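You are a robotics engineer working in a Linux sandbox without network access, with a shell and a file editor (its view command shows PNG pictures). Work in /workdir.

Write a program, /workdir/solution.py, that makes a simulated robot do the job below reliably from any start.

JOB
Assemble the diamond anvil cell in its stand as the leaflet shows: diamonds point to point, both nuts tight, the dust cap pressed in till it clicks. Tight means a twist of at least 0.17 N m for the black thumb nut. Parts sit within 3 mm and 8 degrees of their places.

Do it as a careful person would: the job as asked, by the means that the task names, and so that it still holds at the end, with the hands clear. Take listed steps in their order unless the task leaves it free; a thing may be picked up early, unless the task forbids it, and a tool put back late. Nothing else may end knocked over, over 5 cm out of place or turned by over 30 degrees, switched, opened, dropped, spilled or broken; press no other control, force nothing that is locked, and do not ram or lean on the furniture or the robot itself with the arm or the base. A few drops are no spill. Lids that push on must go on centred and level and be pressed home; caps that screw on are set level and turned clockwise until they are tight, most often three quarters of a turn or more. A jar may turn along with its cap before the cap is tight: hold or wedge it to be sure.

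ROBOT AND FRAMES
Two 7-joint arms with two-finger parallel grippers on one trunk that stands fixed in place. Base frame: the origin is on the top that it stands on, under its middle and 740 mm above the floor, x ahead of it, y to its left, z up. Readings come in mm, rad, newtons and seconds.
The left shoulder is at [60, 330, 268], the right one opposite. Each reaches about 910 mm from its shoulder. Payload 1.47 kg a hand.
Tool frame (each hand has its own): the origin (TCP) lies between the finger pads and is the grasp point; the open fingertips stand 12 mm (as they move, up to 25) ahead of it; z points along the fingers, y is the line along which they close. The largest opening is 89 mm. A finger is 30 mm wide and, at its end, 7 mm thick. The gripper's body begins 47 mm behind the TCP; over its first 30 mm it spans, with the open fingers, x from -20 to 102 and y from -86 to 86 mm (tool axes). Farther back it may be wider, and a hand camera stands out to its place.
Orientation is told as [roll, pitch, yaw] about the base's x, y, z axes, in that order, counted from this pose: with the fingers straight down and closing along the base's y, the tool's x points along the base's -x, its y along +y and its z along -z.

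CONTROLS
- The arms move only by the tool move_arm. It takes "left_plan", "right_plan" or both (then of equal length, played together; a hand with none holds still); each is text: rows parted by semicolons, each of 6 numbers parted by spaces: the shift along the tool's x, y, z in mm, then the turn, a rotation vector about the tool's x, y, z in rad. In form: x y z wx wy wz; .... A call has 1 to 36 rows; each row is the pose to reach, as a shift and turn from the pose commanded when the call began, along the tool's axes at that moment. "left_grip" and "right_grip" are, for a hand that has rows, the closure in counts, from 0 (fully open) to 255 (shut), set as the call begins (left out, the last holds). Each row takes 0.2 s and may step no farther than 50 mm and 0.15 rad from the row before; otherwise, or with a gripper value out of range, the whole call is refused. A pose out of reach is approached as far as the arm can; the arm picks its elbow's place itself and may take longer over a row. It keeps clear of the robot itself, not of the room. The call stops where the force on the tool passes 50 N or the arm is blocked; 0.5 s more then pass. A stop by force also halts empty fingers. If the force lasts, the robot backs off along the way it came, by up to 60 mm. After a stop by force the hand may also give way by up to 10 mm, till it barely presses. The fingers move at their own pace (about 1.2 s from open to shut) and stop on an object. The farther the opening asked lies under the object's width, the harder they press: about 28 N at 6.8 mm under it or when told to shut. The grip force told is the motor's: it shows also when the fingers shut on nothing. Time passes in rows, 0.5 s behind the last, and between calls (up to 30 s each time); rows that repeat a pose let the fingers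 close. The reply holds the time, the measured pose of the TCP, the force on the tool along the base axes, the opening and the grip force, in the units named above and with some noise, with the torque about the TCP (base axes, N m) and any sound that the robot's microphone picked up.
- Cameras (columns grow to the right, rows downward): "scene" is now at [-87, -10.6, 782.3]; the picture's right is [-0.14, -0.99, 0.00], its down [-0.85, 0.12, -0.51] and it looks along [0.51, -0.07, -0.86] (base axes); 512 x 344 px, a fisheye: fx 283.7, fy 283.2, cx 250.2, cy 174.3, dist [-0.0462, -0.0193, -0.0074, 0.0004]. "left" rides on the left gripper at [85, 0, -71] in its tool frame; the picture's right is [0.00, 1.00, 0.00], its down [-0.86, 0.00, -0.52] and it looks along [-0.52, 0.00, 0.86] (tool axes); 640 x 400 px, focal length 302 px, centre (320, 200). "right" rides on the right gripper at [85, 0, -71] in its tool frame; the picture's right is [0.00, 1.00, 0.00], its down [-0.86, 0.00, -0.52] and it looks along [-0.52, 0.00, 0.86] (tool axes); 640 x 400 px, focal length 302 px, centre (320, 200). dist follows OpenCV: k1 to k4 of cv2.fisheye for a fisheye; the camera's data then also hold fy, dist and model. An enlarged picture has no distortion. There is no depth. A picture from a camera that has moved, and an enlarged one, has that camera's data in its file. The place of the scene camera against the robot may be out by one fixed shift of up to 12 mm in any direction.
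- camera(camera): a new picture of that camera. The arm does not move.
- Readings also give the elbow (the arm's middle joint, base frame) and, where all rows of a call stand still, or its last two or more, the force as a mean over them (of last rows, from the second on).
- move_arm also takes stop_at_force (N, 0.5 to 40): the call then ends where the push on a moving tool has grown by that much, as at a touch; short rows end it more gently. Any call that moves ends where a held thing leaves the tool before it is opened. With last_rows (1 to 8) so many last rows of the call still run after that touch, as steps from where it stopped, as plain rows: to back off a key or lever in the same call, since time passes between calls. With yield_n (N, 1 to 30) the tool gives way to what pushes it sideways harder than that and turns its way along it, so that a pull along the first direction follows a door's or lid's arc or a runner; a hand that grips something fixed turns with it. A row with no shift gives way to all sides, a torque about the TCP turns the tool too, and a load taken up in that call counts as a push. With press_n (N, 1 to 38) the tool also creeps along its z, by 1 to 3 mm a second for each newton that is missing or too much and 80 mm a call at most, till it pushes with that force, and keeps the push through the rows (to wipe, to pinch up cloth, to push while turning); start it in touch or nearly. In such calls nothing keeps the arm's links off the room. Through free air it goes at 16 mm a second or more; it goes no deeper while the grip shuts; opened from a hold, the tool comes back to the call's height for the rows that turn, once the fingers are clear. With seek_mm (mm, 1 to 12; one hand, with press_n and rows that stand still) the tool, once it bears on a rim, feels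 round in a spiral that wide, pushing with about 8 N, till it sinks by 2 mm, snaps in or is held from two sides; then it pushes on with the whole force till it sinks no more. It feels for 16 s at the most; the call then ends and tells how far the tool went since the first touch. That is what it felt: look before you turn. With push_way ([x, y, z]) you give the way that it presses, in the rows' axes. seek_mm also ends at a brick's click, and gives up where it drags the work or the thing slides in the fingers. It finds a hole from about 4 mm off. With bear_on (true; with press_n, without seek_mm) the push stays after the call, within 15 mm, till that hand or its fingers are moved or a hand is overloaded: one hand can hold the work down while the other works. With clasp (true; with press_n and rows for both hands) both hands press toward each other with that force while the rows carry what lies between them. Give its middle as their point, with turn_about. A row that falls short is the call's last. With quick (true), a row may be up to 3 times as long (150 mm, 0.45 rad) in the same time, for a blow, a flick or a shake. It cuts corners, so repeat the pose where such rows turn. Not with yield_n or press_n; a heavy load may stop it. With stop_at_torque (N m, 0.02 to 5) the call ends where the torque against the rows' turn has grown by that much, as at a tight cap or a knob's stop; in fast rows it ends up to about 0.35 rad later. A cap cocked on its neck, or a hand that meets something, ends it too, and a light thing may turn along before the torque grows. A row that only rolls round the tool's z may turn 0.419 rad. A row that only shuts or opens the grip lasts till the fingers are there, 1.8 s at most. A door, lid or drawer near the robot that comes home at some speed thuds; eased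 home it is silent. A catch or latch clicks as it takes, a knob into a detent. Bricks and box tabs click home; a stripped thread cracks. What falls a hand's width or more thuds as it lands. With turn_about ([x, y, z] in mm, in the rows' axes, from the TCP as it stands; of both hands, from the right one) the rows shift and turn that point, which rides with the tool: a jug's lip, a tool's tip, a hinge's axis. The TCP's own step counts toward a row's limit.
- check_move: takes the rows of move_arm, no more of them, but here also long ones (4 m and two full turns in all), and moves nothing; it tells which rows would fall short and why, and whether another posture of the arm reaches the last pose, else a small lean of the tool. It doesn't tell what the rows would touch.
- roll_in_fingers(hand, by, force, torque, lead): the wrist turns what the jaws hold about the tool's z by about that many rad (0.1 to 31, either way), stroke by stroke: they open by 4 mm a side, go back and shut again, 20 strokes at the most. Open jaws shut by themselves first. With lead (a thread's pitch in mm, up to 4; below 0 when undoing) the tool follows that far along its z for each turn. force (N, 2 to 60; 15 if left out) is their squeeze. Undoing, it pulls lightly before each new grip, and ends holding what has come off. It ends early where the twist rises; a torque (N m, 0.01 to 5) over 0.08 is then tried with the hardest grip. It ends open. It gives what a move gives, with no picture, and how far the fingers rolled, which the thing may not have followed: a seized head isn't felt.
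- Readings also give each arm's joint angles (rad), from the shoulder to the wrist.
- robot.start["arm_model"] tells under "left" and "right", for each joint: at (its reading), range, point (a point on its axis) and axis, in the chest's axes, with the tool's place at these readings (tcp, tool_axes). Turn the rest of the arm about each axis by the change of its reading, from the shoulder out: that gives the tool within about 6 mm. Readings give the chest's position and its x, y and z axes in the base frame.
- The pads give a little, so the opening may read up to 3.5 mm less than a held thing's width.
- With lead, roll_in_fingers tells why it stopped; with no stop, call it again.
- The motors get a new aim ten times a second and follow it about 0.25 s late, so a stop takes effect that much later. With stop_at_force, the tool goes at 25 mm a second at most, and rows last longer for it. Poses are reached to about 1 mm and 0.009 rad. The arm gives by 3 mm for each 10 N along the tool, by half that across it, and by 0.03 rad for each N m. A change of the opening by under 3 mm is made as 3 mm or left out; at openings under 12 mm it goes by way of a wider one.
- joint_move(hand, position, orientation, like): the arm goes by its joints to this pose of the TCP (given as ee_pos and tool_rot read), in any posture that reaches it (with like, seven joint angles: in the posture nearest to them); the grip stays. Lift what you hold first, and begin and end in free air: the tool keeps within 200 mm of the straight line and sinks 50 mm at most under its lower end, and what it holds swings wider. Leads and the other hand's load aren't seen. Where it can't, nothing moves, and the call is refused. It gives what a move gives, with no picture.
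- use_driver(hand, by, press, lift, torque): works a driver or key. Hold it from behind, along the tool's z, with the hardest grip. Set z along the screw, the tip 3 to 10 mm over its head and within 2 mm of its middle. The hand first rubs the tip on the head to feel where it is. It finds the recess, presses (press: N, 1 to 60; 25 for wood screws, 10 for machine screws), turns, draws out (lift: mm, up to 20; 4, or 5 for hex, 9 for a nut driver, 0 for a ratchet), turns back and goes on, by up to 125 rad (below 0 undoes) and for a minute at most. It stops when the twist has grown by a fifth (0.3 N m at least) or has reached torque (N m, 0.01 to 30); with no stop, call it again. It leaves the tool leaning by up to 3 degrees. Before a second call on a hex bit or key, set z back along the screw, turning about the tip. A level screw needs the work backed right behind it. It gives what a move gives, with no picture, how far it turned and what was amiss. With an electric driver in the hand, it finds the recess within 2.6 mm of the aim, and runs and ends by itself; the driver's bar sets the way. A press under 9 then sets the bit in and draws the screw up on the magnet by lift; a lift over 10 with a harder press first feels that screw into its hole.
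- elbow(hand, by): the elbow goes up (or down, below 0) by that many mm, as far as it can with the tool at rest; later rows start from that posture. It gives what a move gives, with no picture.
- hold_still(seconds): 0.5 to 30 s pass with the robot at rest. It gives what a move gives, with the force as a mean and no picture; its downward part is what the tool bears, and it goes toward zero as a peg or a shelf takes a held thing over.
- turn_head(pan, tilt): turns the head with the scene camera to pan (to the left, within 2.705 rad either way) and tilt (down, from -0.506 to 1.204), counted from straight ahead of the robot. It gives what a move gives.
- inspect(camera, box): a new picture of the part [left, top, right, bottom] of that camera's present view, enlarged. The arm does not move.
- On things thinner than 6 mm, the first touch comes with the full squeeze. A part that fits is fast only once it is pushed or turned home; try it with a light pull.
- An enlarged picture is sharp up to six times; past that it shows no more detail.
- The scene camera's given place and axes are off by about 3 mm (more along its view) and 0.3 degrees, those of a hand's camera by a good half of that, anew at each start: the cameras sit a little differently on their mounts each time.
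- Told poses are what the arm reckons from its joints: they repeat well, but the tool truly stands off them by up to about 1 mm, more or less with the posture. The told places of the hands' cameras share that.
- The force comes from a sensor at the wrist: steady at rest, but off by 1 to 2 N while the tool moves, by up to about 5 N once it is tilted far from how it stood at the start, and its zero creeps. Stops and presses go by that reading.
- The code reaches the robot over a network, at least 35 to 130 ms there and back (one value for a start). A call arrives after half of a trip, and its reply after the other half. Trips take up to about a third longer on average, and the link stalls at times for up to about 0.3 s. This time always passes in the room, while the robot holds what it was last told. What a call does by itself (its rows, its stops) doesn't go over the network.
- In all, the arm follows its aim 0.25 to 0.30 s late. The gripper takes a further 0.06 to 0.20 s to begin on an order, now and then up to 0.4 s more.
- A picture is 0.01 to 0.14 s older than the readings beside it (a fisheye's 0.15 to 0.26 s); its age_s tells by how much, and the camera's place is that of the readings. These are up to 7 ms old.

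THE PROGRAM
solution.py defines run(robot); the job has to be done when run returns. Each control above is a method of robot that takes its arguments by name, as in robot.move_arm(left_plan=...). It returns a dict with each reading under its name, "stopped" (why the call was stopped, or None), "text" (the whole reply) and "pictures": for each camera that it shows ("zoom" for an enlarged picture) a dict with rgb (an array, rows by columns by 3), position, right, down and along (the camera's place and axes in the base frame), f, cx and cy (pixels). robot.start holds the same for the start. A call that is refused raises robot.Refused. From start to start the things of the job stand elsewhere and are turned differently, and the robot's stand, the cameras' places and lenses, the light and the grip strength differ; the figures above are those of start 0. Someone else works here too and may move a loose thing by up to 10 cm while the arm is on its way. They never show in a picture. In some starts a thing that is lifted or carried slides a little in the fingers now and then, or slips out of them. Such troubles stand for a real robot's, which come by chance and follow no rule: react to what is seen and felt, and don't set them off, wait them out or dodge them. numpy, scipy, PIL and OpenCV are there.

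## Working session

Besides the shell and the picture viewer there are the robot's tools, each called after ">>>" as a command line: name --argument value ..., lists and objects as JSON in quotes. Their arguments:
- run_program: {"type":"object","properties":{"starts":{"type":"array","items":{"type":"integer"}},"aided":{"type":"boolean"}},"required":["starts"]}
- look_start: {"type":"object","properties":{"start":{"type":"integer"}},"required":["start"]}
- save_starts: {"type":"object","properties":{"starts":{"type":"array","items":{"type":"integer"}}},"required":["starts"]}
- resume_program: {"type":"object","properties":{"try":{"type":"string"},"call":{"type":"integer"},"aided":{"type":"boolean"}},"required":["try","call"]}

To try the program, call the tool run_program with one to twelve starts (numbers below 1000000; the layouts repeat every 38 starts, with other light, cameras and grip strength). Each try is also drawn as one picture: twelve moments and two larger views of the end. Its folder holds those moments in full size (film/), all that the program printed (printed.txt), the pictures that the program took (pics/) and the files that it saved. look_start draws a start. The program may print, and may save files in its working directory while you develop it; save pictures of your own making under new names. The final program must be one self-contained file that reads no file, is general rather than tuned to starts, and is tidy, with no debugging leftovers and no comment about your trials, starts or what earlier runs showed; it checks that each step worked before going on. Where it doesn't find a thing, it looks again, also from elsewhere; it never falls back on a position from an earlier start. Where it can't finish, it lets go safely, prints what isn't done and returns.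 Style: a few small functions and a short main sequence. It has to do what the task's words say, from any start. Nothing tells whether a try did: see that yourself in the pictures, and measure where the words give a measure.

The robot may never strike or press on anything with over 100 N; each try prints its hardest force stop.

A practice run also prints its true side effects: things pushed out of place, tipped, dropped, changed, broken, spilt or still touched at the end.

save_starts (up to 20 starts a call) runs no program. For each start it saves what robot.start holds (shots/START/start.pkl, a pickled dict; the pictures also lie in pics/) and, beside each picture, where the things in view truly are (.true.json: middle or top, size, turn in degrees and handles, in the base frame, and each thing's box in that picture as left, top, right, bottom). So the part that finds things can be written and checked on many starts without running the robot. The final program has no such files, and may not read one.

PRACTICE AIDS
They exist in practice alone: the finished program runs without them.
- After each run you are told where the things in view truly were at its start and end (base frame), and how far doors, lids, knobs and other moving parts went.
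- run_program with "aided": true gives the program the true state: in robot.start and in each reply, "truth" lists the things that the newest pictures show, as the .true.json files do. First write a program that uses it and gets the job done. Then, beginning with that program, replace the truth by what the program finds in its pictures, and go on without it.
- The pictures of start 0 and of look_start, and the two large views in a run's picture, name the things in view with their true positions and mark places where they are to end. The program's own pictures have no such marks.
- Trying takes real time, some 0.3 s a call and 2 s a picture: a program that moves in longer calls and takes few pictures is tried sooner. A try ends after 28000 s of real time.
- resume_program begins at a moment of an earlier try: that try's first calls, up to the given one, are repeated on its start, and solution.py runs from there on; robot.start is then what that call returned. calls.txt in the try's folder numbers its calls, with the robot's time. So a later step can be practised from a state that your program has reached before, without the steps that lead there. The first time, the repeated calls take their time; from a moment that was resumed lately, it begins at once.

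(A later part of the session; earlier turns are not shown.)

```bash
cd /workdir && cat src/a_head.py src/b_solid.py src/c_models.py src/d_vision.py
```

```text
"""Assemble the diamond anvil cell in its loading stand, in the leaflet's order.

Every thing is found by fitting a model of its edges to pictures from the hand cameras.
Lengths are in mm, angles in rad; a pose is a 4 x 4 matrix in the base frame.
"""
import cv2
import numpy as np
from scipy import ndimage
from scipy.spatial.transform import Rotation

PI = np.pi
UP = np.array([0.0, 0.0, 1.0])


class Trouble(Exception):
    """A step did not work out as planned."""


# ---------------------------------------------------------------- geometry

def pose(at=(0, 0, 0), turn=(0, 0, 0)):
    """The pose with this origin and this rotation vector."""
    T = np.eye(4)
    T[:3, :3] = Rotation.from_rotvec(turn).as_matrix()
    T[:3, 3] = at
    return T


def spin(angle):
    return pose(turn=(0, 0, angle))


def shifted(T, by):
    return pose(by) @ T


def moved_to(T, at):
    return shifted(T, np.asarray(at) - T[:3, 3])


def apply(T, points):
    return np.asarray(points) @ T[:3, :3].T + T[:3, 3]


def rotvec(T):
    return Rotation.from_matrix(T[:3, :3]).as_rotvec()


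def unit(v):
    return v / np.maximum(np.linalg.norm(v, axis=-1, keepdims=True), 1e-9)


def wrap(angle, period=2 * PI):
    return (angle + period / 2) % period - period / 2


def heading(v):
    return np.arctan2(v[1], v[0])


def tilt(T):
    return np.arccos(np.clip(T[2, 2], -1, 1))


def apart(a, b):
    """Level distance between two points."""
    return np.hypot(a[0] - b[0], a[1] - b[1])


def leaning(angle, toward):
    """The rotation that leans the z axis by an angle toward a heading."""
    return pose(turn=angle * np.array([-np.sin(toward), np.cos(toward), 0]))


def leanings(angles, spacing):
    """Rotations that spread the z axis evenly over the cones of these angles."""
    return [leaning(a, h) for a in angles
            for h in np.linspace(0, 2 * PI, max(1, round(2 * PI * np.sin(a) / spacing)), endpoint=False)]


inv, norm = np.linalg.inv, np.linalg.norm


# ---------------------------------------------------------------- shapes

ALONG = (np.arange(8) + 0.5) / 8


def line(a, b, piece=12):
    """A straight edge as pieces of eight points each."""
    n = int(np.ceil(norm(np.subtract(b, a)) / piece - 0.25)) or 1
    return np.add(a, ((np.arange(n)[:, None] + ALONG) / n)[..., None] * np.subtract(b, a))


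def circle(x, y, z, r):
    n = 16 if r > 6.2 else 8
    a = (np.arange(n)[:, None] + ALONG) * 2 * PI / n
    return np.stack([x + r * np.cos(a), y + r * np.sin(a), z + 0 * a], -1)


def rectangle(x, y, z, dx, dy):
    c = [(x - dx, y - dy, z), (x + dx, y - dy, z), (x + dx, y + dy, z), (x - dx, y + dy, z)]
    return np.concatenate([line(c[i - 1], c[i]) for i in range(4)])


class Solid:
    """Turned pieces (x, y, outline of r and z), blocks (x, y, half x, half y, foot, top) and marks on them."""

    def __init__(self, turned=(), blocks=(), marks=()):
        self.turned = [(x, y, np.array(o, float)) for x, y, o in turned]
        self.blocks = list(blocks)
        edges = list(marks) + [circle(x, y, z, r) for x, y, o in self.turned for r, z in o if r > 0]
        edges += [rectangle(x, y, top, dx, dy) for x, y, dx, dy, _, top in blocks]
        self.creases = np.concatenate(edges)
        self.sections = [self.section(o) for _, _, o in self.turned]

    @staticmethod
    def section(outline):
        """The filled outline on a grid of 0.1 mm, a little shrunk, and the height of its first row."""
        foot = outline[:, 1].min() - 0.5
        cells = np.round((outline - (0, foot)) * 10).astype(np.int32)
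        grid = cv2.fillPoly(np.zeros(cells.max(0)[::-1] + 5, np.uint8), [cells], 1)
        return cv2.erode(grid, np.ones((5, 5), np.uint8)) > 0, foot

    def contains(self, p):
        hit = np.zeros(p.shape[:-1], bool)
        for (x, y, _), (grid, foot) in zip(self.turned, self.sections):
            r = np.minimum(np.hypot(p[..., 0] - x, p[..., 1] - y) * 10 + 0.5, grid.shape[1] - 1)
            hit |= grid[np.clip((p[..., 2] - foot) * 10 + 0.5, 0, len(grid) - 1).astype(int), r.astype(int)]
        for x, y, dx, dy, foot, top in self.blocks:
            hit |= (abs(p - (x, y, (foot + top) / 2)) < (dx - 0.15, dy - 0.15, (top - foot) / 2 - 0.15)).all(-1)
        return hit

    def hides(self, points, eye, depths=np.geomspace(0.4, 30, 16)):
        return self.contains(points[:, None] + depths[:, None] * unit(eye - points)[:, None]).any(1)

    def edges(self, eye):
        """The pieces of edge that show from a point of view."""
        edges = [self.creases]
        for x, y, outline in self.turned:
            for (r, top), (r2, foot) in zip(outline, outline[1:]):
                if r == r2 and top - foot > 3:
                    half = np.arccos(min(1, r / max(apart(eye, (x, y)), 1e-6)))
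                    for a in heading(eye - (x, y, 0)) + np.array([half, -half]):
                        at = (x + r * np.cos(a), y + r * np.sin(a))
                        edges.append(line((*at, foot), (*at, top), 6))
        edges = np.concatenate(edges)
        return edges[~self.hides(edges[:, [1, 6]].reshape(-1, 3), eye).reshape(-1, 2).any(1)]


def turned(*outline, marks=()):
    return Solid([(0, 0, outline)], marks=marks)


ROCKER = turned((0, 2), (8.3, 2), (8.3, 5.3), (9, 6), (11, 6), (11, -5.3), (10.3, -6), (0, -6))
ANVIL = turned((0, 8), (7, 8), (8, 7), (8, -7), (7, -8), (0, -8), marks=[circle(0, 0, 8, 5.9)])
GASKET = turned((3.6, 1.2), (8.4, 1.2), (8.4, 5.8), (9.6, 7), (12, 7), (12, -7), (9.6, -7), (8.4, -5.8), (8.4, -1.2), (3.6, -1.2))
SPRING = turned((3.5, 3.6), (4.4, 4.5), (7.8, 4.5), (7.8, -4.5), (4.4, -4.5), (3.5, -3.6))
NUT = turned((3, 6.3), (4.2, 7.5), (12.2, 7.5), (12.2, -2), (7, -2), (7, -7.5), (4.2, -7.5), (3, -6.3))
CAP = turned((0, 9.5), (8, 9.5), (9, 8.5), (9, -3.5), (4.7, -3.5), (4.7, -8.5), (3.8, -9.5), (0, -9.5))
PIN = turned((0, 30), (3, 30), (4, 29), (4, -29), (3, -30), (0, -30))

# ---------------------------------------------------------------- seeing

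class View:
    """A picture, with the pose of its camera and the things (solid, pose) that stand in its way."""

    def __init__(self, picture, mount, blockers=()):
        self.rgb = picture["rgb"].astype(np.float32)
        self.f, self.middle = picture["f"], np.array([picture["cx"], picture["cy"]]) - 0.5
        self.told = pose(picture["position"])
        self.told[:3, :3] = Rotation.from_matrix(np.transpose([picture[k] for k in ("right", "down", "along")])).as_matrix()
        self.camera = self.told @ mount
        self.blockers = list(blockers)

    def project(self, points):
        p = apply(inv(self.camera), points)
        return self.middle + self.f * p[..., :2] / np.maximum(p[..., 2:], 1)

    def sample(self, pixels, image=None):
        flat = pixels.reshape(len(pixels), -1, 2).astype(np.float32)
        found = cv2.remap(self.rgb if image is None else image, flat, None, cv2.INTER_LINEAR,
                          borderMode=cv2.BORDER_REPLICATE)
        return found.reshape(*pixels.shape[:-1], 3)

    def shows(self, points):
        """Which of these points lie in the picture, with nothing known in front of them."""
        pixels = self.project(points)
        seen = ((pixels > 3) & (pixels < np.array(self.rgb.shape[1::-1]) - 4)).all(-1)
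        for solid, T in self.blockers:
            local, eye = apply(inv(T), points), apply(inv(T), self.camera[:3, 3])
            seen &= ~solid.hides(local, eye, np.r_[0.5:30:1.5, 30:norm(eye - local.mean(0)) - 50:4])
        return seen

    def edges(self, solid, T):
        """The solid's visible pieces of edge, in its own frame."""
        edges = solid.edges(apply(inv(T), self.camera[:3, 3]))
        return edges[self.shows(apply(T, edges[:, [0, 7]].reshape(-1, 3))).reshape(-1, 2).all(1)]

    def plan(self, centre, half, cell):
        """The picture as it falls on the level plane through a point; rows run along x, columns along y."""
        steps = np.arange(-round(half / cell), round(half / cell) + 1) * cell
        points = np.stack([*np.meshgrid(steps, steps, indexing="ij"), np.zeros((len(steps),) * 2)], -1) + centre
        blur = 0.4 * cell * self.f / norm(self.camera[:3, 3] - centre)
        return self.sample(self.project(points), cv2.GaussianBlur(self.rgb, (0, 0), blur)), points


def edge_maps(image):
    """How plainly an edge runs across each of eight directions at each pixel, from 0 to 1."""
    image = cv2.GaussianBlur(np.log(image + 15), (0, 0), 0.7)
    down, across = np.gradient(image, axis=(0, 1))
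    slopes = [norm(down * np.cos(a) + across * np.sin(a), axis=-1) for a in np.arange(8) * PI / 8]
    maps = [np.maximum(slopes[k] - slopes[k - 4], 0) for k in range(8)]
    return np.array([m / (m + 0.06) for m in maps], np.float32)


def search(solid, views, turns, centre, reach, rises, cell):
    """For each rotation the place near centre where the solid's edges match best, as (score, pose), best first."""
    n = round(reach / cell)
    half = reach + 1.5 * norm(solid.creases, axis=-1).max() + 2 * max(np.abs(rises))
    maps = [edge_maps(view.plan(centre, half, cell)[0]) for view in views]
    size, found = maps[0].shape[1], []
    for turn in turns:
        T, total = moved_to(turn, centre), 0
        for view, m in zip(views, maps):
            eye = view.camera[:3, 3]
            points = apply(T, solid.edges(apply(inv(T), eye))[:, 1::2])
            flat = ((eye + (points - eye) * (centre[2] - eye[2]) / (points[..., 2:] - eye[2]) - centre) / cell)[..., :2]
            run = np.gradient(flat, axis=1).reshape(-1, 2)
            way = np.round(np.arctan2(run[:, 0], -run[:, 1]) * 8 / PI).astype(int) % 8
            slides = np.round(np.outer(rises, (centre - eye)[:2] / (eye[2] - centre[2])) / cell).astype(int)
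            k = n + np.abs(slides).max()
            at = np.clip(np.round(flat.reshape(-1, 2)).astype(int) + size // 2 - k, 0, size - 2 * k - 1)
            windows = np.lib.stride_tricks.sliding_window_view(m, (2 * k + 1,) * 2, (1, 2))
            score = np.tensordot(norm(run, axis=1).astype(np.float32) * cell, windows[way, at[:, 0], at[:, 1]] - 0.25, 1)
            total = total + np.array([score[a:a + 2 * n + 1, b:b + 2 * n + 1] for a, b in slides + k - n])
        z, x, y = np.unravel_index(total.argmax(), total.shape)
        found.append((total.max(), shifted(T, ((x - n) * cell, (y - n) * cell, rises[z]))))
    return sorted(found, key=lambda f: -f[0])


def match_edges(view, points, slack):
    """Look across each piece of edge for the real one: its normal, how far off it lies (px) and how plain it is."""
    pixels = view.project(points)
    scale = view.f / norm(points.mean((0, 1)) - view.camera[:3, 3])
    normals = unit(np.gradient(pixels, axis=1))[..., ::-1] * (1, -1)
    steps = np.arange(-np.ceil(5 * slack * scale) - 8, np.ceil(5 * slack * scale) + 9) / 2
    colours = view.sample(pixels[:, :, None] + steps[:, None] * normals[:, :, None]).mean(1)
    width = max(1.6, 0.5 * slack * scale)
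    slope = norm(ndimage.gaussian_filter1d(colours, width, axis=1, order=1, mode="nearest"), axis=-1) * (width + 2)
    contrast = slope / (ndimage.gaussian_filter1d(colours.mean(-1), 2 * width, axis=1, mode="nearest") + 15)
    plain = (contrast ** 2 / (contrast ** 2 + 0.05 ** 2))[:, 1:-1]
    left, mid, right = slope[:, :-2], slope[:, 1:-1], slope[:, 2:]
    offsets = steps[1:-1] + 0.25 * (right - left) / np.maximum(2 * mid - left - right, 1e-6)
    merit = (mid > left) & (mid >= right)
    merit = merit * plain * np.exp(-0.5 * (offsets / max(slack * scale, 0.9)) ** 2)
    best = merit.argmax(1)[:, None]
    merit, offsets = np.take_along_axis(merit, best, 1)[:, 0], np.take_along_axis(offsets, best, 1)[:, 0]
    return normals[:, 3:5].mean(1), np.where(merit > 0, offsets, 0), merit, norm(pixels[:, 7] - pixels[:, 0], axis=1) / scale


def nudged(T, step):
    """A pose shifted by step[:3] and turned about its own origin by step[3:], along the base's axes."""
    return moved_to(pose(turn=step[3:]) @ T, T[:3, 3] + step[:3])


def edge_equations(view, solid, T, slack):
    """Weighted linear equations for a nudge of the solid and of the camera, and the edges' merits and lengths."""
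    points = apply(T, view.edges(solid, T))
    if len(points) < 3:
        return np.zeros((0, 13)), np.zeros(0), np.zeros(0)
    normals, offsets, merit, lengths = match_edges(view, points, slack)
    mid = points[:, 3:5].mean(1)
    p = apply(inv(view.camera), mid)
    own = view.f / p[:, 2:] * np.c_[normals, -(normals * p[:, :2]).sum(1) / p[:, 2]]
    pull = own @ view.camera[:3, :3].T
    rows = np.c_[pull, np.cross(mid - T[:3, 3], pull), -own, -np.cross(p, own), offsets]
    return rows * (np.sqrt(merit) * p[:, 2] / view.f / max(slack, 0.1))[:, None], merit, lengths


def fit(solid, views, T, slack=1.0, free=(5, 5, 5, 0.5, 0.5, 0.5)):
    """Draw a pose onto the pictures' edges; free is how far it may stray. Gives the pose, a score and the share matched."""
    moved, stiff = np.zeros(6), np.diag(1 / np.square(free))
    for s in [*np.geomspace(slack, 0.15, 7), 0.12, 0.12]:
        rows, merit, lengths = map(np.concatenate, zip(*[edge_equations(v, solid, T, s) for v in views]))
        step = np.linalg.solve(rows[:, :6].T @ rows[:, :6] + stiff, rows[:, :6].T @ rows[:, 12] - stiff @ moved)
        T, moved = nudged(T, step), moved + step
    return T, (merit - 0.35) @ lengths, merit @ lengths / max(lengths.sum(), 1)
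```

```bash
cd /workdir && cat lib0.py data.py dev.py dims.py t1.py tr.py
```

```text
import numpy as np, cv2, json, pickle
from scipy.spatial.transform import Rotation as Rot
R0=np.diag([-1.,1.,-1.])
def rot(rpy): return Rot.from_euler('xyz',rpy).as_matrix()@R0
def rpy(R): return Rot.from_matrix(R@R0).as_euler('xyz')
def Rz(a): return Rot.from_euler('z',a).as_matrix()
def Ry(a): return Rot.from_euler('y',a).as_matrix()
def wrap(a): return (a+np.pi)%(2*np.pi)-np.pi
def tool(yaw,pitch=0): return Rz(yaw)@Ry(pitch)@R0
CAM=np.array([85,0,-71.]); LOOK=np.array([-.5163,0,.8564])
LOG=[]
class Arm:
    def __init__(s,robot,name):
        s.robot=robot; s.name=name; s.side=1 if name=='left' else -1; s.base=np.array([60,330.*s.side,0]); s.take(robot.start)
    def take(s,r):
        if s.name+'_ee_pos' in r:
            s.r=r; s.p=np.array(r[s.name+'_ee_pos']); s.R=rot(r[s.name+'_tool_rot']); s.q=np.array(r[s.name+'_joint angles'])
        return r
    def play(s,rows,grip=None,**kw):
        a={s.name+'_plan':'; '.join(' '.join('%.4f'%v for v in r) for r in rows)}
        if grip is not None: a[s.name+'_grip']=int(grip)
        return s.take(s.robot.move_arm(**a,**kw))
    def az(s,p): return np.arctan2(p[1]-s.base[1],p[0]-s.base[0])
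    def follow(s,poses,grip=None,**kw):
        for i in range(0,len(poses),36):
            rows=[np.r_[s.R.T@(p-s.p),Rot.from_matrix(s.R.T@R).as_rotvec()] for p,R in poses[i:i+36]]
            r=s.play(rows,grip,**kw)
        return r
    def swing(s,p,yaw,pitch=0,grip=None):
        p=np.array(p,float)
        y0=np.arctan2(-s.R[0,1],s.R[1,1]); p0=Rot.from_matrix(Rz(-y0)@s.R@R0).as_rotvec()[1]
        rel0=s.side*s.q[6]; rel0+=wrap(y0-s.az(s.p)-np.pi-rel0)
        y1=y0+wrap(yaw-s.az(p)-np.pi)-rel0+s.az(p)-s.az(s.p)
        while True:
            part=min(1,2.8/max(1e-6,abs(y1-y0)))
            pe=s.p+(p-s.p)*part; ye=y0+(y1-y0)*part; te=p0+(pitch-p0)*part
            n=int(max(np.linalg.norm(pe-s.p)/40,np.hypot(ye-y0,te-p0)/.13))+1
            r=s.follow([(s.p+(pe-s.p)*k/n,tool(y0+(ye-y0)*k/n,p0+(te-p0)*k/n)) for k in range(1,n+1)],grip)
            if part==1: break
            y0,p0=ye,te
        if r['stopped'] or np.linalg.norm(s.p-p)>3: print('SHORT',s.name,p,s.p,r['stopped'],r['text'][-300:])
        return r
    def view(s,target,dist,yaw,pitch):
        return s.swing(np.array(target)-tool(yaw,pitch)@(CAM+dist*LOOK),yaw,pitch)
    def shot(s,tag,box=None):
        r=s.robot.camera(camera=s.name) if box is None else s.robot.inspect(camera=s.name,box=box)
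        p=dict(list(r['pictures'].values())[0]); p.pop('rgb')
        LOG.append(dict(tag=tag,hand=s.name,p=s.p,R=s.R,q=s.q,truth=r.get('truth'),cam=p)); pickle.dump(LOG,open('log.pkl','wb'))
        return r
    def zoom(s,target,half,tag=''):
        c=s.p+s.R@CAM; d=s.R.T@(np.array(target)-c)
        z=d@LOOK; u=320+302*d[1]/z; v=200+302*(d@[-.8564,0,-.5163])/z; h=302*half/z
        return s.shot(tag,[int(max(0,u-h)),int(max(0,v-h)),int(min(640,u+h)),int(min(400,v+h))])
import pickle,glob,cv2,numpy as np,json
def load(run):
    L=pickle.load(open(run+'/log.pkl','rb'))
    fs=[f for f in sorted(glob.glob(run+'/pics/*.png')) if '/000_' not in f]
    assert len(fs)==len(L),(run,len(fs),len(L))
    for l,f in zip(L,fs):
        l['file']=f; l['cam']['rgb']=cv2.imread(f)[:,:,::-1].copy(); l['run']=run
    return L
import glob,pickle,time
for _f in ['a_head','b_solid','c_models','d_vision']: exec(open(f'/workdir/src/{_f}.py').read())
from data import load
from mont import mont
np.set_printoptions(precision=2,suppress=True,linewidth=160)
def draw(view,items,col=(0,255,0),gamma=.7,scale=1):
    im=(255*(view.rgb[:,:,::-1]/255)**gamma).astype('u1').copy()
    im=cv2.resize(im,None,fx=scale,fy=scale,interpolation=cv2.INTER_CUBIC)
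    for solid,T in items:
        for p in view.project(apply(T,view.edges(solid,T)))[:,1::2].reshape(-1,2):
            cv2.circle(im,tuple(np.round(((p+.5)*scale-.5)*16).astype(int)),10,col,-1,cv2.LINE_AA,4)
    return im
def pairs(pattern='runs/007*'):
    out=[]
    for run in sorted(glob.glob(pattern)):
        L=[l for l in load(run) if 'thing' in l]
        for a,b in zip(L[::2],L[1::2]): out.append((run[14:],a['thing'],[View(a['cam'],np.eye(4)),View(b['cam'],np.eye(4))],a['hand']))
    return out
from dev import *
import sys
def mk_stand(a=70,b=50,h=17,x0=48,x1=54,hy=16,cx=35,hx=7,y0=27,y1=33):
    bl=[(0,0,a,b,0,h)]+[(s*(x0+x1)/2,0,(x1-x0)/2,hy,h,25) for s in(1,-1)]+[(s*cx,t*(y0+y1)/2,hx,(y1-y0)/2,h,25) for s in(1,-1) for t in (1,-1)]
    return Solid(blocks=bl)
def mk_stud(a=45,b=24,sx=34,px=16.5,py=16.5,pr=4.25,rr=11.3,r1=2.9,top=76,rt=2.0,zc=75):
    return Solid([(s*sx,0,[(0,top),(rt,top),(r1,zc),(r1,12),(0,12)]) for s in(1,-1)],[(0,0,a,b,0,12)],[circle(0,0,12,rr),circle(px,py,12,pr),circle(-px,-py,12,pr)])
def mk_drill(a=45,b=24,sx=34,px=16.5,py=16.5,pr=4.5,cr=4.9,sr=3.6):
    return Solid([],[(0,0,a,b,0,12)],[circle(0,0,12,cr),circle(px,py,12,pr),circle(-px,-py,12,pr),circle(sx,0,12,sr),circle(-sx,0,12,sr)])
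def mk_rocker(R=11,ri=8.3,rc=9,zf=3,zc=5.3,h=6,rb=9.5,zb=-4.5): return turned((0,zf),(ri,zf),(ri,zc),(rc,h),(R,h),(R,zb),(rb,-h),(0,-h))
def mk_anvil(R=8,h=7,rc=6.8,zc=5.8,g=5.85,rb=6.8,zb=-5.8): return turned((0,h),(rc,h),(R,zc),(R,zb),(rb,-h),(0,-h),marks=[circle(0,0,h+.05,g)])
def mk_gasket(R=12,h=7,ro=11.6,zo=6.6,rc=9.55,ri=8.35,zc=5.8,zf=2,rh=3.5): return turned((0,0.1),(rh,.1),(rh,zf),(ri,zf),(ri,zc),(rc,h),(ro,h),(R,zo),(R,-zo),(ro,-h),(rc,-h),(ri,-zc),(ri,-zf),(rh,-zf),(rh,-.1),(0,-.1))
def mk_spring(R=7.8,h=4.5,rc=4.35,ri=3.45,zc=3.5,zm=1.5): return turned((ri,zc),(rc,h),(R,h),(R,-h),(rc,-h),(ri,-zc),marks=[circle(0,0,zm,R),circle(0,0,-zm,R)])
def mk_nut(R=12.3,h=7.5,rt=12,zh=-2.5,rh=7,rc=4.4,ri=3.3,zc=6.4): return turned((ri,zc),(rc,h),(rt,h),(R,h-.9),(R,zh+.9),(rt,zh),(rh,zh),(rh,-h),(rc,-h),(ri,-zc))
def mk_cap(R=9,h=9.3,rc=7.5,zc=7.8,zh=-3.3,rs=4.55,zs=-8.3,rb=3.5): return turned((0,h),(rc,h),(R,zc),(R,zh),(rs,zh),(rs,zs),(rb,-h),(0,-h))
def mk_pin(R=4,h=30,rc=2.7,zc=28.2): return turned((0,h),(rc,h),(R,zc),(R,-zc),(rc,-h),(0,-h))
MK={'stand':mk_stand,'studded':mk_stud,'drilled':mk_drill,'rocker':mk_rocker,'anvil':mk_anvil,'ring':mk_gasket,'stack':mk_spring,'nut':mk_nut,'cap':mk_cap,'pin':mk_pin}
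CEN={'stand':12.5,'studded':38,'drilled':6}
import inspect
def kind(t): return t['name'].split()[0 if 'platen' in t['name'] else -1]
if __name__=='__main__':
    P={k:np.array([p.default for p in inspect.signature(f).parameters.values()],float) for k,f in MK.items()}; P0={k:v.copy() for k,v in P.items()}
    data=[d for d in pairs() if not (kind(d[1])=='cap' and d[0] in('2','3','11'))]
    mounts={(s,h):np.zeros(6) for s,t,v,h in data}; keys=list(mounts)
    prev={(s,k,tuple(np.round(T[:2,3]))):T for s,k,T,bad in pickle.load(open('t1.pkl','rb'))}
    Ts=[]
    for s,t,views,h in data:
        k=kind(t); c=np.array(t['centre']); T=pose(c)
        if k in CEN:
            T=pose(c,(0,0,np.radians(t['yaw'])))@pose((0,0,-CEN[k]))
            if t['tilt']>2: T=search(MK[k](),views,[l@spin(np.radians(t['yaw'])) for l in leanings([np.radians(t['tilt'])],.05)],c-(0,0,6),5,np.arange(-5,6.),1)[0][1]
        elif t['tilt']==180: T=T@pose(turn=(PI,0,0))
        elif t['tilt']>2:
            T=search(MK[k](),views,leanings([np.radians(t['tilt'])],.1),c,4,np.arange(-5,6.),.6)[0][1]
        Ts.append(T)
    off={}; n=0
    for k in P: off[k]=n; n+=len(P[k])
    om=n; n+=6*len(keys); op=n; n+=6*len(data)
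    for it,slack in enumerate([3,3,2.5,2,2,1.5,1.2,1,.8,.6,.5,.4,.4,.3,.3,.25,.2,.2,.15,.15,.12,.12]):
        H=np.zeros((n,n)); g=np.zeros(n); S={k:MK[k](*P[k]) for k in P}; stat={}
        dS={k:[MK[k](*(P[k]+1e-3*np.eye(len(P[k]))[j])) for j in range(len(P[k]))] for k in P}
        for k in P:
            for d in dS[k]: d.hides=lambda p,e:np.zeros(len(p),bool)
        for i,(s,t,views,h) in enumerate(data):
            k=kind(t); T=Ts[i]; m=mounts[s,h]
            idx=np.r_[op+6*i:op+6*i+6,om+6*keys.index((s,h))+np.arange(6),off[k]:off[k]+len(P[k])]
            for v in views:
                v.camera=v.told@pose(m[:3],m[3:])
                rows,merit,ln=edge_equations(v,S[k],T,slack)
                E=v.edges(S[k],T); eye=apply(inv(T),v.camera[:3,3]); J=[]
                for d in dS[k]:
                    A=d.edges(eye)[:,3:5].mean(1); e=E[:,3:5].mean(1)
                    D=A[norm(A[None]-e[:,None],axis=2).argmin(1)]-e; D[norm(D,axis=1)>.01]=0
                    J.append((rows[:,:3]*(D@T[:3,:3].T)).sum(1)/1e-3)
                J=np.c_[rows[:,:12],np.transpose(J)*(slack<.7)]
                H[np.ix_(idx,idx)]+=J.T@J; g[idx]+=J.T@rows[:,12]; stat.setdefault(k,[]).append(merit@ln/ln.sum())
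            c=apply(T,(0,0,CEN.get(k,1 if k=='anvil' else 0))); w=1/.6**2*max(1,slack**-1*.5)
            H[idx[:3],idx[:3]]+=w; g[idx[:3]]+=w*(t['centre']-c)
            H[idx[3:6],idx[3:6]]+=100
            if t['tilt'] in(0,180): H[idx[3:5],idx[3:5]]+=1e5; g[idx[3:5]]+=1e5*np.cross(T[:3,2],UP*np.sign(T[2,2]))[:2]
        for j,key in enumerate(keys):
            w=1/np.array([2,2,2,.003,.003,.003])**2; a=om+6*j+np.arange(6); H[a,a]+=w; g[a]-=w*mounts[key]
        for k in P: a=off[k]+np.arange(len(P[k])); H[a,a]+=10
        x=np.linalg.solve(H,g)
        for k in P: P[k]+=x[off[k]:off[k]+len(P[k])]
        for j,key in enumerate(keys): mounts[key]+=x[om+6*j:om+6*j+6]
        for i in range(len(Ts)): Ts[i]=nudged(Ts[i],x[op+6*i:op+6*i+6])
    for k in P: print(k,'%.2f'%np.mean(stat[k]),' '.join('%s=%.2f'%a for a in zip(inspect.signature(MK[k]).parameters,P[k])))
    for k,m in mounts.items(): print(k,m[:3],m[3:]*1000)
    pickle.dump((P,mounts,[(s,kind(t),t,T) for (s,t,v,h),T in zip(data,Ts)]),open('dims.pkl','wb'))
from dev import *
M={'rocker':ROCKER,'anvil':ANVIL,'ring':GASKET,'stack':SPRING,'nut':NUT,'cap':CAP}
TURNS=leanings(np.linspace(0,PI,13),.26); print(len(TURNS))
res=[]
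for s,t,views,hand in pairs():
    k=t['name'].split()[-1]
    if k not in M: continue
    t0=time.time(); c=np.array([t['centre'][0]+2,t['centre'][1]-2,11.])
    F=search(M[k],views,TURNS,c,7,np.arange(-8,10,1.),.4); t1=time.time()
    R=sorted([fit(M[k],views,T,.6) for _,T in F[:6]],key=lambda r:-r[1]); T,sc,sh=R[0]
    tl=np.degrees(tilt(T)); bad=abs(tl-t['tilt'])>6 and not(k in('ring','stack') and abs(180-tl-t['tilt'])<6)
    if bad or norm(T[:3,3]-t['centre'])>4 or sh<.5: print(s,k,t['tilt'],'->%.0f'%tl,T[:3,3]-t['centre'],'sc %.0f sh %.2f  %.1fs %.1fs'%(sc,sh,t1-t0,time.time()-t1),'BAD' if bad else '')
    res.append((s,k,T,bad))
pickle.dump(res,open('t1.pkl','wb')); print(len(res))
import json,glob,pickle
def things(s):
    T=[]
    for f in sorted(glob.glob(f'shots/{s}/pics/*.true.json')):
        for t in json.load(open(f))['things']:
            k=(t['name'],tuple(t['centre']))
            if k not in [(a['name'],tuple(a['centre'])) for a in T]: T.append(t)
    return T
if __name__=='__main__':
  for s in range(20):
    st=pickle.load(open(f'shots/{s}/start.pkl','rb'))
    print('==',s,st['left_ee_pos'],st['right_ee_pos'],st['chest position'],st['head pan, tilt'] if 'head pan, tilt' in st else '', st['pictures']['scene']['position'])
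    out=[]
    for t in sorted(things(s),key=lambda t:t['name']):
        if 'size' in t and t['name'] not in ('sponge',): out.append(f"{t['name'].split()[-2][:4]}.{t['name'].split()[-1][:4]} {[int(x) for x in t['centre']]} y{t['yaw']:.0f} t{t['tilt']}" if ' ' in t['name'] else t['name'])
    print('; '.join(out))
```

View /workdir/start0/pics/000_scene.png

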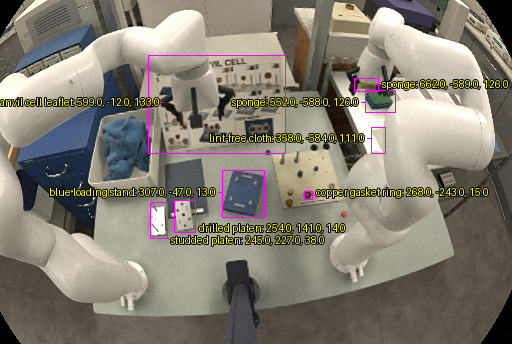

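```bash
cd /workdir && cat solution.py | tail -20; ls v | head -80; ls runs/007_start0 runs/007_start0/pics | head -90; python3 tr.py | head -50
```

```text
        LOG.append(dict(tag=tag,hand=s.name,p=s.p,R=s.R,q=s.q,truth=r.get('truth'),cam=p)); pickle.dump(LOG,open('log.pkl','wb'))
        return r
    def zoom(s,target,half,tag=''):
        c=s.p+s.R@CAM; d=s.R.T@(np.array(target)-c)
        z=d@LOOK; u=320+302*d[1]/z; v=200+302*(d@[-.8564,0,-.5163])/z; h=302*half/z
        return s.shot(tag,[int(max(0,u-h)),int(max(0,v-h)),int(min(640,u+h)),int(min(400,v+h))])
def run(robot):
    L=Arm(robot,'left'); R=Arm(robot,'right')
    L.swing([330,250,260],np.pi)
    D=[]; rng=np.random.default_rng(0)
    R.swing([307,-47,180],3.8); R.play([np.zeros(6)]*3)
    p,M=R.p.copy(),R.R.copy()
    for k in range(12):
        lat=rng.uniform(-.6,.6,2)
        for tag,row,kw in (('up',[0,0,-20 if k else -1],{}),('lat',[*lat,5],{}),('dn',[0,0,5],{}),('dn',[0,0,5],{'stop_at_force':5}),('dn',[0,0,5],{'stop_at_force':5})):
            row=np.r_[row,0,0,0].astype(float)
            R.play([row*(i+1)/5 for i in range(5)] if kw else [row],**kw)
            p=p+M@row[:3]
            D.append((tag,row,p,M,R.p,R.R,R.q))
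    pickle.dump(D,open('d.pkl','wb'))
a.png
b.png
runs/007_start0:
calls.txt
film
film.png
log.pkl
pics
printed.txt
solution.py

runs/007_start0/pics:
000_left.json
000_left.png
000_right.json
000_right.png
000_scene.json
000_scene.png
007_right.json
007_right.png
008_left.json
008_left.png
010_right.json
010_right.png
013_right.json
013_right.png
016_zoom.json
016_zoom.png
019_zoom.json
019_zoom.png
021_zoom.json
021_zoom.png
024_zoom.json
024_zoom.png
026_zoom.json
026_zoom.png
029_zoom.json
029_zoom.png
031_zoom.json
031_zoom.png
034_zoom.json
034_zoom.png
036_zoom.json
036_zoom.png
039_zoom.json
039_zoom.png
041_zoom.json
041_zoom.png
044_zoom.json
044_zoom.png
046_zoom.json
046_zoom.png
049_zoom.json
049_zoom.png
051_zoom.json
051_zoom.png
054_zoom.json
054_zoom.png
056_zoom.json
056_zoom.png
059_zoom.json
059_zoom.png
061_zoom.json
061_zoom.png
064_zoom.json
064_zoom.png
066_zoom.json
066_zoom.png
068_zoom.json
068_zoom.png
072_zoom.json
072_zoom.png
075_zoom.json
075_zoom.png
077_zoom.json
077_zoom.png
080_zoom.json
080_zoom.png
== 0 [390.0, 42.5, 285.5] [462.7, -443.6, 265.0] [0.1, -0.1, 267.8] [-0.143, 1.033] [-87.  -10.6 782.3]
cell.leaf [599, -12, 133] y-90 t0; thum.nut [444, -359, 9] y-132 t11; thum.nut [444, -313, 9] y9 t12; load.stan [307, -47, 13] y-21 t0; spri.stac [450, -151, 5] y-3 t0; spri.stac [358, -296, 13] y104 t0; gask.ring [268, -243, 15] y-58 t0; diam.anvi [283, -191, 16] y90 t0; diam.anvi [344, -237, 18] y89 t180; dril.plat [254, 141, 14] y-177 t10; guid.pin [401, -189, 38] y89 t0; guid.pin [400, -237, 38] y89 t0; stud.plat [245, 227, 38] y2 t0
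== 1 [385.5, 67.8, 342.0] [368.4, -280.4, 303.6] [0.1, 0.1, 267.9] [-0.089, 1.075] [-89.7  -6.3 779.3]
anvi.boar [318, -238, 11] y-90 t0; cell.leaf [568, -3, 133] y-92 t0; thum.nut [382, -262, 16] y90 t0; thum.nut [406, -107, 8] y-166 t180; load.stan [344, 4, 13] y-6 t0; spri.stac [321, -350, 5] y51 t0; spri.stac [428, -231, 7] y-94 t90; gask.ring [207, -127, 7] y134 t0; diam.anvi [326, -166, 16] y90 t0; diam.anvi [326, -214, 18] y90 t180; dril.plat [208, 127, 12] y-99 t11; guid.pin [382, -166, 38] y90 t0; guid.pin [382, -214, 38] y90 t0; plat.boar [319, 152, 4] y-90 t0; stud.plat [377, 152, 46] y90 t0
== 2 [388.2, -54.8, 288.9] [389.4, -508.9, 342.0] [-0.1, -0.1, 268.1] [0.405, 1.201] [-104.6   23.8  771. ]
anvi.boar [246, -259, 11] y-96 t0; cell.leaf [520, -81, 133] y-89 t0; thum.nut [349, -369, 8] y-84 t0; thum.nut [281, -338, 16] y98 t0; load.stan [203, -51, 13] y19 t0; spri.stac [363, -294, 5] y154 t180; bras.rock [150, -150, 11] y9 t37; gask.ring [156, -210, 15] y3 t0; dril.plat [177, 176, 12] y41 t7; guid.pin [317, -193, 38] y84 t0; guid.pin [312, -241, 38] y84 t0; plat.boar [293, 118, 4] y-94 t0; stud.plat [275, 156, 46] y-88 t0
== 3 [378.8, 98.6, 301.1] [379.8, -264.7, 289.4] [0.1, 0.1, 267.9] [-0.559, 1.201] [-108.9  -31.9  771. ]
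anvi.boar [305, -231, 11] y-89 t0; cell.leaf [587, 17, 133] y-89 t0; thum.nut [321, -316, 16] y110 t0; thum.nut [371, -121, 10] y2 t48; load.stan [352, -5, 13] y-103 t0; spri.stac [412, -288, 9] y-82 t47; spri.stac [416, -324, 5] y1 t0; gask.ring [279, -231, 15] y87 t0; diam.anvi [324, -119, 8] y49 t0; diam.anvi [312, -207, 18] y91 t180; dril.plat [188, 115, 14] y151 t9; guid.pin [367, -158, 38] y91 t0; guid.pin [368, -206, 38] y91 t0; plat.boar [285, 165, 4] y-83 t0; stud.plat [301, 171, 46] y70 t0
== 4 [462.3, -16.3, 301.9] [416.9, -462.8, 338.9] [0.1, 0.0, 268.0] [-0.466, 1.196] [-105.8  -27.2  771.3]
anvi.boar [264, -287, 11] y-92 t0; cell.leaf [535, -41, 133] y-91 t0; thum.nut [374, -278, 9] y139 t11; thum.nut [366, -200, 16] y-121 t0; load.stan [263, -98, 13] y2 t0; spri.stac [335, -350, 13] y-25 t0; gask.ring [235, -233, 15] y-156 t0; dril.plat [188, 37, 14] y77 t9; guid.pin [331, -217, 38] y88 t0; guid.pin [329, -265, 38] y88 t0; plat.boar [281, 98, 4] y-94 t0; stud.plat [334, 72, 46] y-59 t0
== 5 [461.1, -38.6, 223.3] [399.1, -412.1, 295.5] [-0.1, -0.1, 268.0] [0.192, 0.796] [-72.3  17.  801.7]
cell.leaf [541, -136, 133] y-92 t0; thum.nut [386, -409, 9] y130 t12; thum.nut [400, -360, 12] y90 t90; load.stan [326, -126, 13] y-130 t0; spri.stac [389, -316, 9] y92 t44; spri.stac [294, -410, 13] y-106 t0; bras.rock [256, -280, 14] y-95 t0; gask.ring [300, -343, 15] y-32 t0; diam.anvi [294, -257, 16] y87 t0; dril.plat [220, 55, 14] y27 t0; guid.pin [350, -260, 38] y87 t0; guid.pin [347, -308, 38] y87 t0; plat.boar [301, 60, 4] y-94 t0; stud.plat [366, 75, 46] y-166 t0
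== 6 [462.7, 19.8, 329.4] [426.5, -416.5, 298.0] [0.0, 0.1, 268.0] [0.195, 0.759] [-70.5  17.7 804.9]
anvi.boar [352, -262, 11] y-83 t0; cell.leaf [615, -30, 133] y-86 t0; thum.nut [381, -342, 16] y34 t0; thum.nut [457, -340, 16] y178 t0; load.stan [275, -48, 13] y38 t0; spri.stac [464, -264, 7] y-68 t90; spri.stac [396, -136, 5] y78 t180; bras.rock [287, -170, 14] y-31 t0; gask.ring [269, -278, 15] y-126 t0; diam.anvi [357, -237, 18] y97 t180; dril.plat [270, 152, 14] y117 t0; guid.pin [406, -182, 38] y97 t0; guid.pin [412, -230, 38] y97 t0; stud.plat [346, 142, 46] y100 t0
== 7 [462.2, 18.7, 342.3] [466.8, -359.4, 273.5] [0.0, -0.0, 268.0] [0.216, 1.201] [-101.2   12.9  771. ]
anvi.boar [331, -251, 11] y-92 t0; cell.leaf [567, -61, 133] y-95 t0; thum.nut [368, -301, 16] y-14 t0; thum.nut [439, -330, 9] y-65 t11; load.stan [335, -44, 13] y-16 t0; spri.stac [409, -158, 13] y175 t0; bras.rock [233, -223, 14] y-2 t0; gask.ring [229, -164, 13] y45 t38; dril.plat [272, 159, 14] y-147 t0; guid.pin [398, -181, 38] y88 t0; guid.pin [396, -229, 38] y88 t0; plat.boar [326, 147, 4] y-92 t0; stud.plat [381, 83, 46] y166 t0
== 8 [390.3, 30.3, 304.5] [431.5, -477.8, 252.5] [0.0, -0.0, 268.1] [-0.387, 1.201] [-104.2  -22.8  771. ]
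cell.leaf [537, -116, 133] y-88 t0; thum.nut [351, -296, 16] y82 t0; thum.nut [325, -355, 16] y84 t0; load.stan [307, -45, 13] y-176 t0; spri.stac [366, -388, 7] y-115 t90; spri.stac [319, -171, 5] y-161 t0; gask.ring [188, -213, 15] y64 t0; diam.anvi [287, -167, 8] y173 t90; dril.plat [212, 129, 14] y-150 t0; guid.pin [339, -212, 38] y84 t0; guid.pin [335, -260, 38] y84 t0; plat.boar [307, 111, 4] y-96 t0; stud.plat [366, 147, 46] y147 t0
== 9 [463.4, -8.3, 337.3] [463.6, -475.7, 299.5] [0.1, 0.1, 268.0] [-0.728, 1.201] [-115.1  -40.1  771. ]
anvi.boar [260, -315, 11] y-96 t0; cell.leaf [539, -109, 133] y-95 t0; thum.nut [361, -285, 16] y-78 t0; load.stan [342, -96, 13] y50 t0; spri.stac [361, -429, 5] y-101 t0; gask.ring [271, -240, 15] y162 t0; dril.plat [204, 21, 13] y-4 t18; laun.bask [487, 270, 45] y174 t0; plat.boar [293, 83, 4] y-94 t0; stud.plat [199, 151, 46] y11 t0
== 10 [504.6, -2.8, 269.8] [387.0, -369.7, 311.7] [-0.0, -0.0, 268.0] [0.267, 0.915] [-80.9  21.6 791.4]
anvi.boar [299, -261, 11] y-91 t0; cell.leaf [584, -38, 133] y-94 t0; thum.nut [406, -354, 9] y-27 t12; thum.nut [393, -301, 16] y37 t0; load.stan [262, -57, 13] y115 t0; spri.stac [348, -293, 13] y54 t0; spri.stac [307, -320, 13] y50 t0; bras.rock [221, -223, 14] y89 t0; gask.ring [189, -280, 11] y-132 t27; diam.anvi [307, -237, 18] y89 t180; dril.plat [216, 209, 13] y-67 t8; guid.pin [363, -189, 38] y89 t0; guid.pin [363, -237, 38] y89 t0; stud.plat [361, 97, 46] y-170 t0
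== 11 [389.5, 41.9, 282.9] [461.5, -420.2, 292.2] [0.0, -0.1, 268.0] [-0.501, 1.201] [-107.1  -29.   771. ]
anvi.boar [256, -261, 11] y-88 t0; cell.leaf [508, -22, 133] y-96 t0; thum.nut [365, -323, 12] y83 t62; thum.nut [364, -273, 11] y-160 t57; load.stan [303, -53, 13] y83 t0; spri.stac [371, -371, 5] y177 t0; bras.rock [143, -156, 6] y-127 t0; gask.ring [236, -279, 15] y36 t0; dril.plat [166, 151, 14] y147 t0; guid.pin [318, -187, 38] y92 t0; guid.pin [319, -235, 38] y92 t0; plat.boar [241, 136, 4] y-93 t0; stud.plat [313, 135, 46] y109 t0
== 12 [382.3, 86.0, 350.5] [376.2, -269.7, 351.0] [-0.1, -0.1, 267.9] [0.311, 1.201] [-102.6   18.4  771. ]
anvi.boar [316, -222, 11] y-85 t0; cell.leaf [544, 42, 133] y-87 t0; thum.nut [331, -123, 16] y0 t0; thum.nut [433, -251, 8] y53 t0; load.stan [261, 15, 13] y179 t0; spri.stac [309, -292, 13] y151 t0; spri.stac [434, -304, 7] y-91 t90; gask.ring [206, -121, 11] y-87 t23; diam.anvi [279, -245, 16] y-179 t0; diam.anvi [321, -198, 18] y95 t180; dril.plat [191, 181, 14] y-44 t10; guid.pin [373, -145, 38] y95 t0; guid.pin [377, -193, 38] y95 t0; dust.cap [294, -334, 9] y94 t0; stud.plat [321, 176, 46] y-162 t0
== 13 [462.6, -13.8, 276.6] [387.3, -412.9, 321.8] [0.0, 0.0, 268.1] [-0.36, 0.916] [-83.3 -28.7 791.3]
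anvi.boar [264, -309, 11] y-97 t0; cell.leaf [538, -146, 133] y-98 t0; thum.nut [375, -335, 8] y78 t0; thum.nut [363, -393, 9] y-61 t12; load.stan [265, -94, 13] y103 t0; spri.stac [316, -427, 5] y-153 t0; spri.stac [330, -209, 8] y151 t43; dril.plat [198, 59, 14] y138 t0; guid.pin [335, -244, 38] y83 t0; guid.pin [330, -292, 38] y83 t0; plat.boar [285, 79, 4] y-92 t0; stud.plat [329, 92, 46] y122 t0
== 14 [390.4, -37.0, 302.0] [363.4, -528.0, 325.8] [0.1, 0.1, 268.1] [-0.297, 0.719] [-70.8 -27.3 808.6]
cell.leaf [562, -180, 133] y-97 t0; thum.nut [333, -378, 16] y84 t0; thum.nut [435, -446, 8] y3 t0; load.stan [288, -163, 13] y-10 t0; spri.stac [385, -253, 9] y-84 t41; spri.stac [360, -430, 13] y78 t0; bras.rock [166, -323, 10] y-117 t36; gask.ring [178, -231, 11] y-5 t23; diam.anvi [282, -324, 18] y84 t180; dril.plat [197, -27, 13] y47 t9; guid.pin [342, -282, 38] y84 t0; guid.pin [337, -330, 38] y84 t0; plat.boar [308, 27, 4] y-99 t0; stud.plat [363, 34, 46] y-141 t0
== 15 [462.2, -23.2, 326.6] [469.5, -471.4, 349.0] [-0.0, -0.1, 268.0] [-0.112, 1.035] [-86.9  -8.1 782.1]
anvi.boar [306, -255, 11] y-90 t0; cell.leaf [591, -81, 133] y-94 t0; thum.nut [352, -293, 16] y-24 t0; thum.nut [378, -353, 16] y35 t0; load.stan [310, -52, 13] y-6 t0; spri.stac [401, -279, 13] y-1 t0; gask.ring [232, -248, 15] y-126 t0; dril.plat [268, 191, 13] y65 t8; guid.pin [371, -184, 38] y90 t0; guid.pin [370, -232, 38] y90 t0; plat.boar [324, 117, 4] y-88 t0; stud.plat [382, 119, 46] y92 t0
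== 16 [460.8, 43.4, 252.6] [436.9, -467.9, 293.2] [-0.1, -0.1, 268.1] [0.419, 1.201] [-105.    24.5  771. ]
cell.leaf [562, -42, 133] y-85 t0; thum.nut [387, -232, 16] y-9 t0; thum.nut [375, -373, 8] y-109 t0; load.stan [339, -50, 13] y-68 t0; spri.stac [341, -321, 13] y-50 t0; bras.rock [202, -261, 14] y57 t0; gask.ring [203, -178, 15] y-104 t0; dril.plat [222, 173, 14] y66 t0; guid.pin [357, -186, 38] y86 t0; guid.pin [354, -234, 38] y86 t0; plat.boar [295, 139, 4] y-101 t0; stud.plat [354, 164, 46] y-126 t0
== 17 [459.6, -50.1, 222.1] [434.3, -397.3, 303.4] [0.0, 0.2, 268.1] [-0.414, 1.201] [-104.8  -24.2  771. ]
anvi.boar [313, -280, 11] y-94 t0; cell.leaf [575, -45, 133] y-92 t0; thum.nut [376, -309, 16] y86 t0; thum.nut [389, -393, 11] y-156 t53; load.stan [374, -76, 13] y-75 t0; spri.stac [421, -319, 7] y-95 t90; spri.stac [428, -228, 5] y122 t0; gask.ring [263, -249, 15] y40 t0; diam.anvi [337, -160, 8] y175 t163; dril.plat [226, 173, 11] y-76 t8; guid.pin [382, -213, 38] y86 t0; guid.pin [379, -261, 38] y86 t0; plat.boar [340, 109, 4] y-94 t0; stud.plat [386, 89, 46] y140 t0
== 18 [386.6, -62.4, 327.0] [336.3, -484.1, 282.8] [-0.0, 0.1, 268.2] [-0.279, 1.201] [-102.1  -16.6  771. ]
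anvi.boar [289, -330, 11] y-86 t0; cell.leaf [547, -51, 133] y-88 t0; thum.nut [400, -435, 8] y-142 t0; thum.nut [330, -435, 11] y-12 t52; load.stan [335, -133, 13] y19 t0; spri.stac [315, -258, 13] y-35 t0; spri.stac [403, -340, 5] y-68 t0; gask.ring [214, -224, 11] y-17 t22; diam.anvi [278, -276, 16] y-175 t0; diam.anvi [295, -306, 18] y94 t180; dril.plat [165, -37, 11] y123 t11; guid.pin [347, -254, 38] y94 t0; guid.pin [351, -302, 38] y94 t0; stud.plat [334, 10, 46] y-27 t0
== 19 [390.5, 31.4, 301.2] [414.3, -419.5, 260.2] [0.1, 0.1, 267.9] [-0.232, 1.201] [-101.4  -13.9  771. ]
anvi.boar [266, -242, 11] y-91 t0; cell.leaf [542, -23, 133] y-91 t0; thum.nut [297, -172, 16] y126 t0; thum.nut [280, -276, 16] y108 t3; load.stan [279, -23, 13] y-28 t0; spri.stac [373, -336, 7] y-95 t90; gask.ring [223, -261, 15] y3 t0; diam.anvi [287, -130, 8] y8 t0; dril.plat [215, 169, 14] y-17 t0; guid.pin [331, -172, 38] y89 t0; guid.pin [330, -220, 38] y89 t0; plat.boar [270, 147, 4] y-87 t0; stud.plat [339, 140, 46] y109 t0
```

```bash
cd /workdir && cat mont.py && python3 mont.py v/a.png 2 1 runs/007_start0/pics/007_right.png runs/007_start0/pics/008_left.png runs/007_start0/pics/010_right.png runs/007_start0/pics/013_right.png && python3 mont.py v/b.png 6 0.4 runs/007_start0/pics/*zoom.png; cat runs/007_start0/solution.py | tail -40
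```

```text
import sys, cv2, numpy as np
def mont(files,out,cols=2,scale=1.0):
    ims=[cv2.imread(f) if isinstance(f,str) else f for f in files]
    ims=[cv2.resize(i,None,fx=scale,fy=scale,interpolation=cv2.INTER_AREA if scale<1 else cv2.INTER_CUBIC) for i in ims]
    h=max(i.shape[0] for i in ims); w=max(i.shape[1] for i in ims)
    rows=(len(ims)+cols-1)//cols
    M=np.zeros((rows*h,cols*w,3),np.uint8)
    for k,i in enumerate(ims):
        M[k//cols*h:k//cols*h+i.shape[0],k%cols*w:k%cols*w+i.shape[1]]=i
    cv2.imwrite(out,M)
if __name__=='__main__':
    mont(sys.argv[4:],sys.argv[1],int(sys.argv[2]),float(sys.argv[3]))
            n=int(max(np.linalg.norm(pe-s.p)/40,np.hypot(ye-y0,te-p0)/.13))+1
            r=s.follow([(s.p+(pe-s.p)*k/n,tool(y0+(ye-y0)*k/n,p0+(te-p0)*k/n)) for k in range(1,n+1)],grip)
            if part==1: break
            y0,p0=ye,te
        if r['stopped'] or np.linalg.norm(s.p-p)>3: print('SHORT',s.name,p,s.p,r['stopped'],r['text'][-300:])
        return r
    def view(s,target,dist,yaw,pitch):
        return s.swing(np.array(target)-tool(yaw,pitch)@(CAM+dist*LOOK),yaw,pitch)
    def shot(s,tag,box=None):
        r=s.robot.camera(camera=s.name) if box is None else s.robot.inspect(camera=s.name,box=box)
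        p=dict(list(r['pictures'].values())[0]); p.pop('rgb')
        LOG.append(dict(tag=tag,hand=s.name,p=s.p,R=s.R,q=s.q,truth=r.get('truth'),cam=p)); pickle.dump(LOG,open('log.pkl','wb'))
        return r
    def zoom(s,target,half,tag=''):
        c=s.p+s.R@CAM; d=s.R.T@(np.array(target)-c)
        z=d@LOOK; u=320+302*d[1]/z; v=200+302*(d@[-.8564,0,-.5163])/z; h=302*half/z
        return s.shot(tag,[int(max(0,u-h)),int(max(0,v-h)),int(min(640,u+h)),int(min(400,v+h))])
def run(robot):
    L=Arm(robot,'left'); R=Arm(robot,'right')
    L.swing([330,130,260],np.pi)
    R.swing([340,-240,260],np.pi)
    T={}
    def add(r):
        for t in r['truth']:
            if 'size' in t: T[(t['name'],tuple(t['centre']))]=t
    add(robot.start)
    add(R.shot('over')); add(L.shot('over'))
    R.swing([400,-280,230],np.pi,0.4); add(R.shot('over'))
    R.swing([280,-200,230],np.pi+.8,0.2); add(R.shot('over'))
    L.swing([330,330,260],np.pi)
    for (name,c),t in sorted(T.items(),key=lambda a:a[0][1][1]):
        if 'leaflet' in name or 'board' in name or 'basket' in name: continue
        A=L if 'platen' in name else R
        if A is L and R.p[1]>-250: R.swing([340,-330,260],np.pi)
        if 'pin' in name and any(l['tag']=='guide pin' for l in LOG): continue
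        big='platen' in name or 'stand' in name
        for k in (-.6,.6):
            A.view(c,260 if big else 240,A.az(c)+np.pi+k,0)
            A.zoom(c,90 if 'stand' in name else 65 if big else 50 if 'pin' in name else 30,name); LOG[-1]['thing']=t
    pickle.dump(LOG,open('log.pkl','wb'))
```

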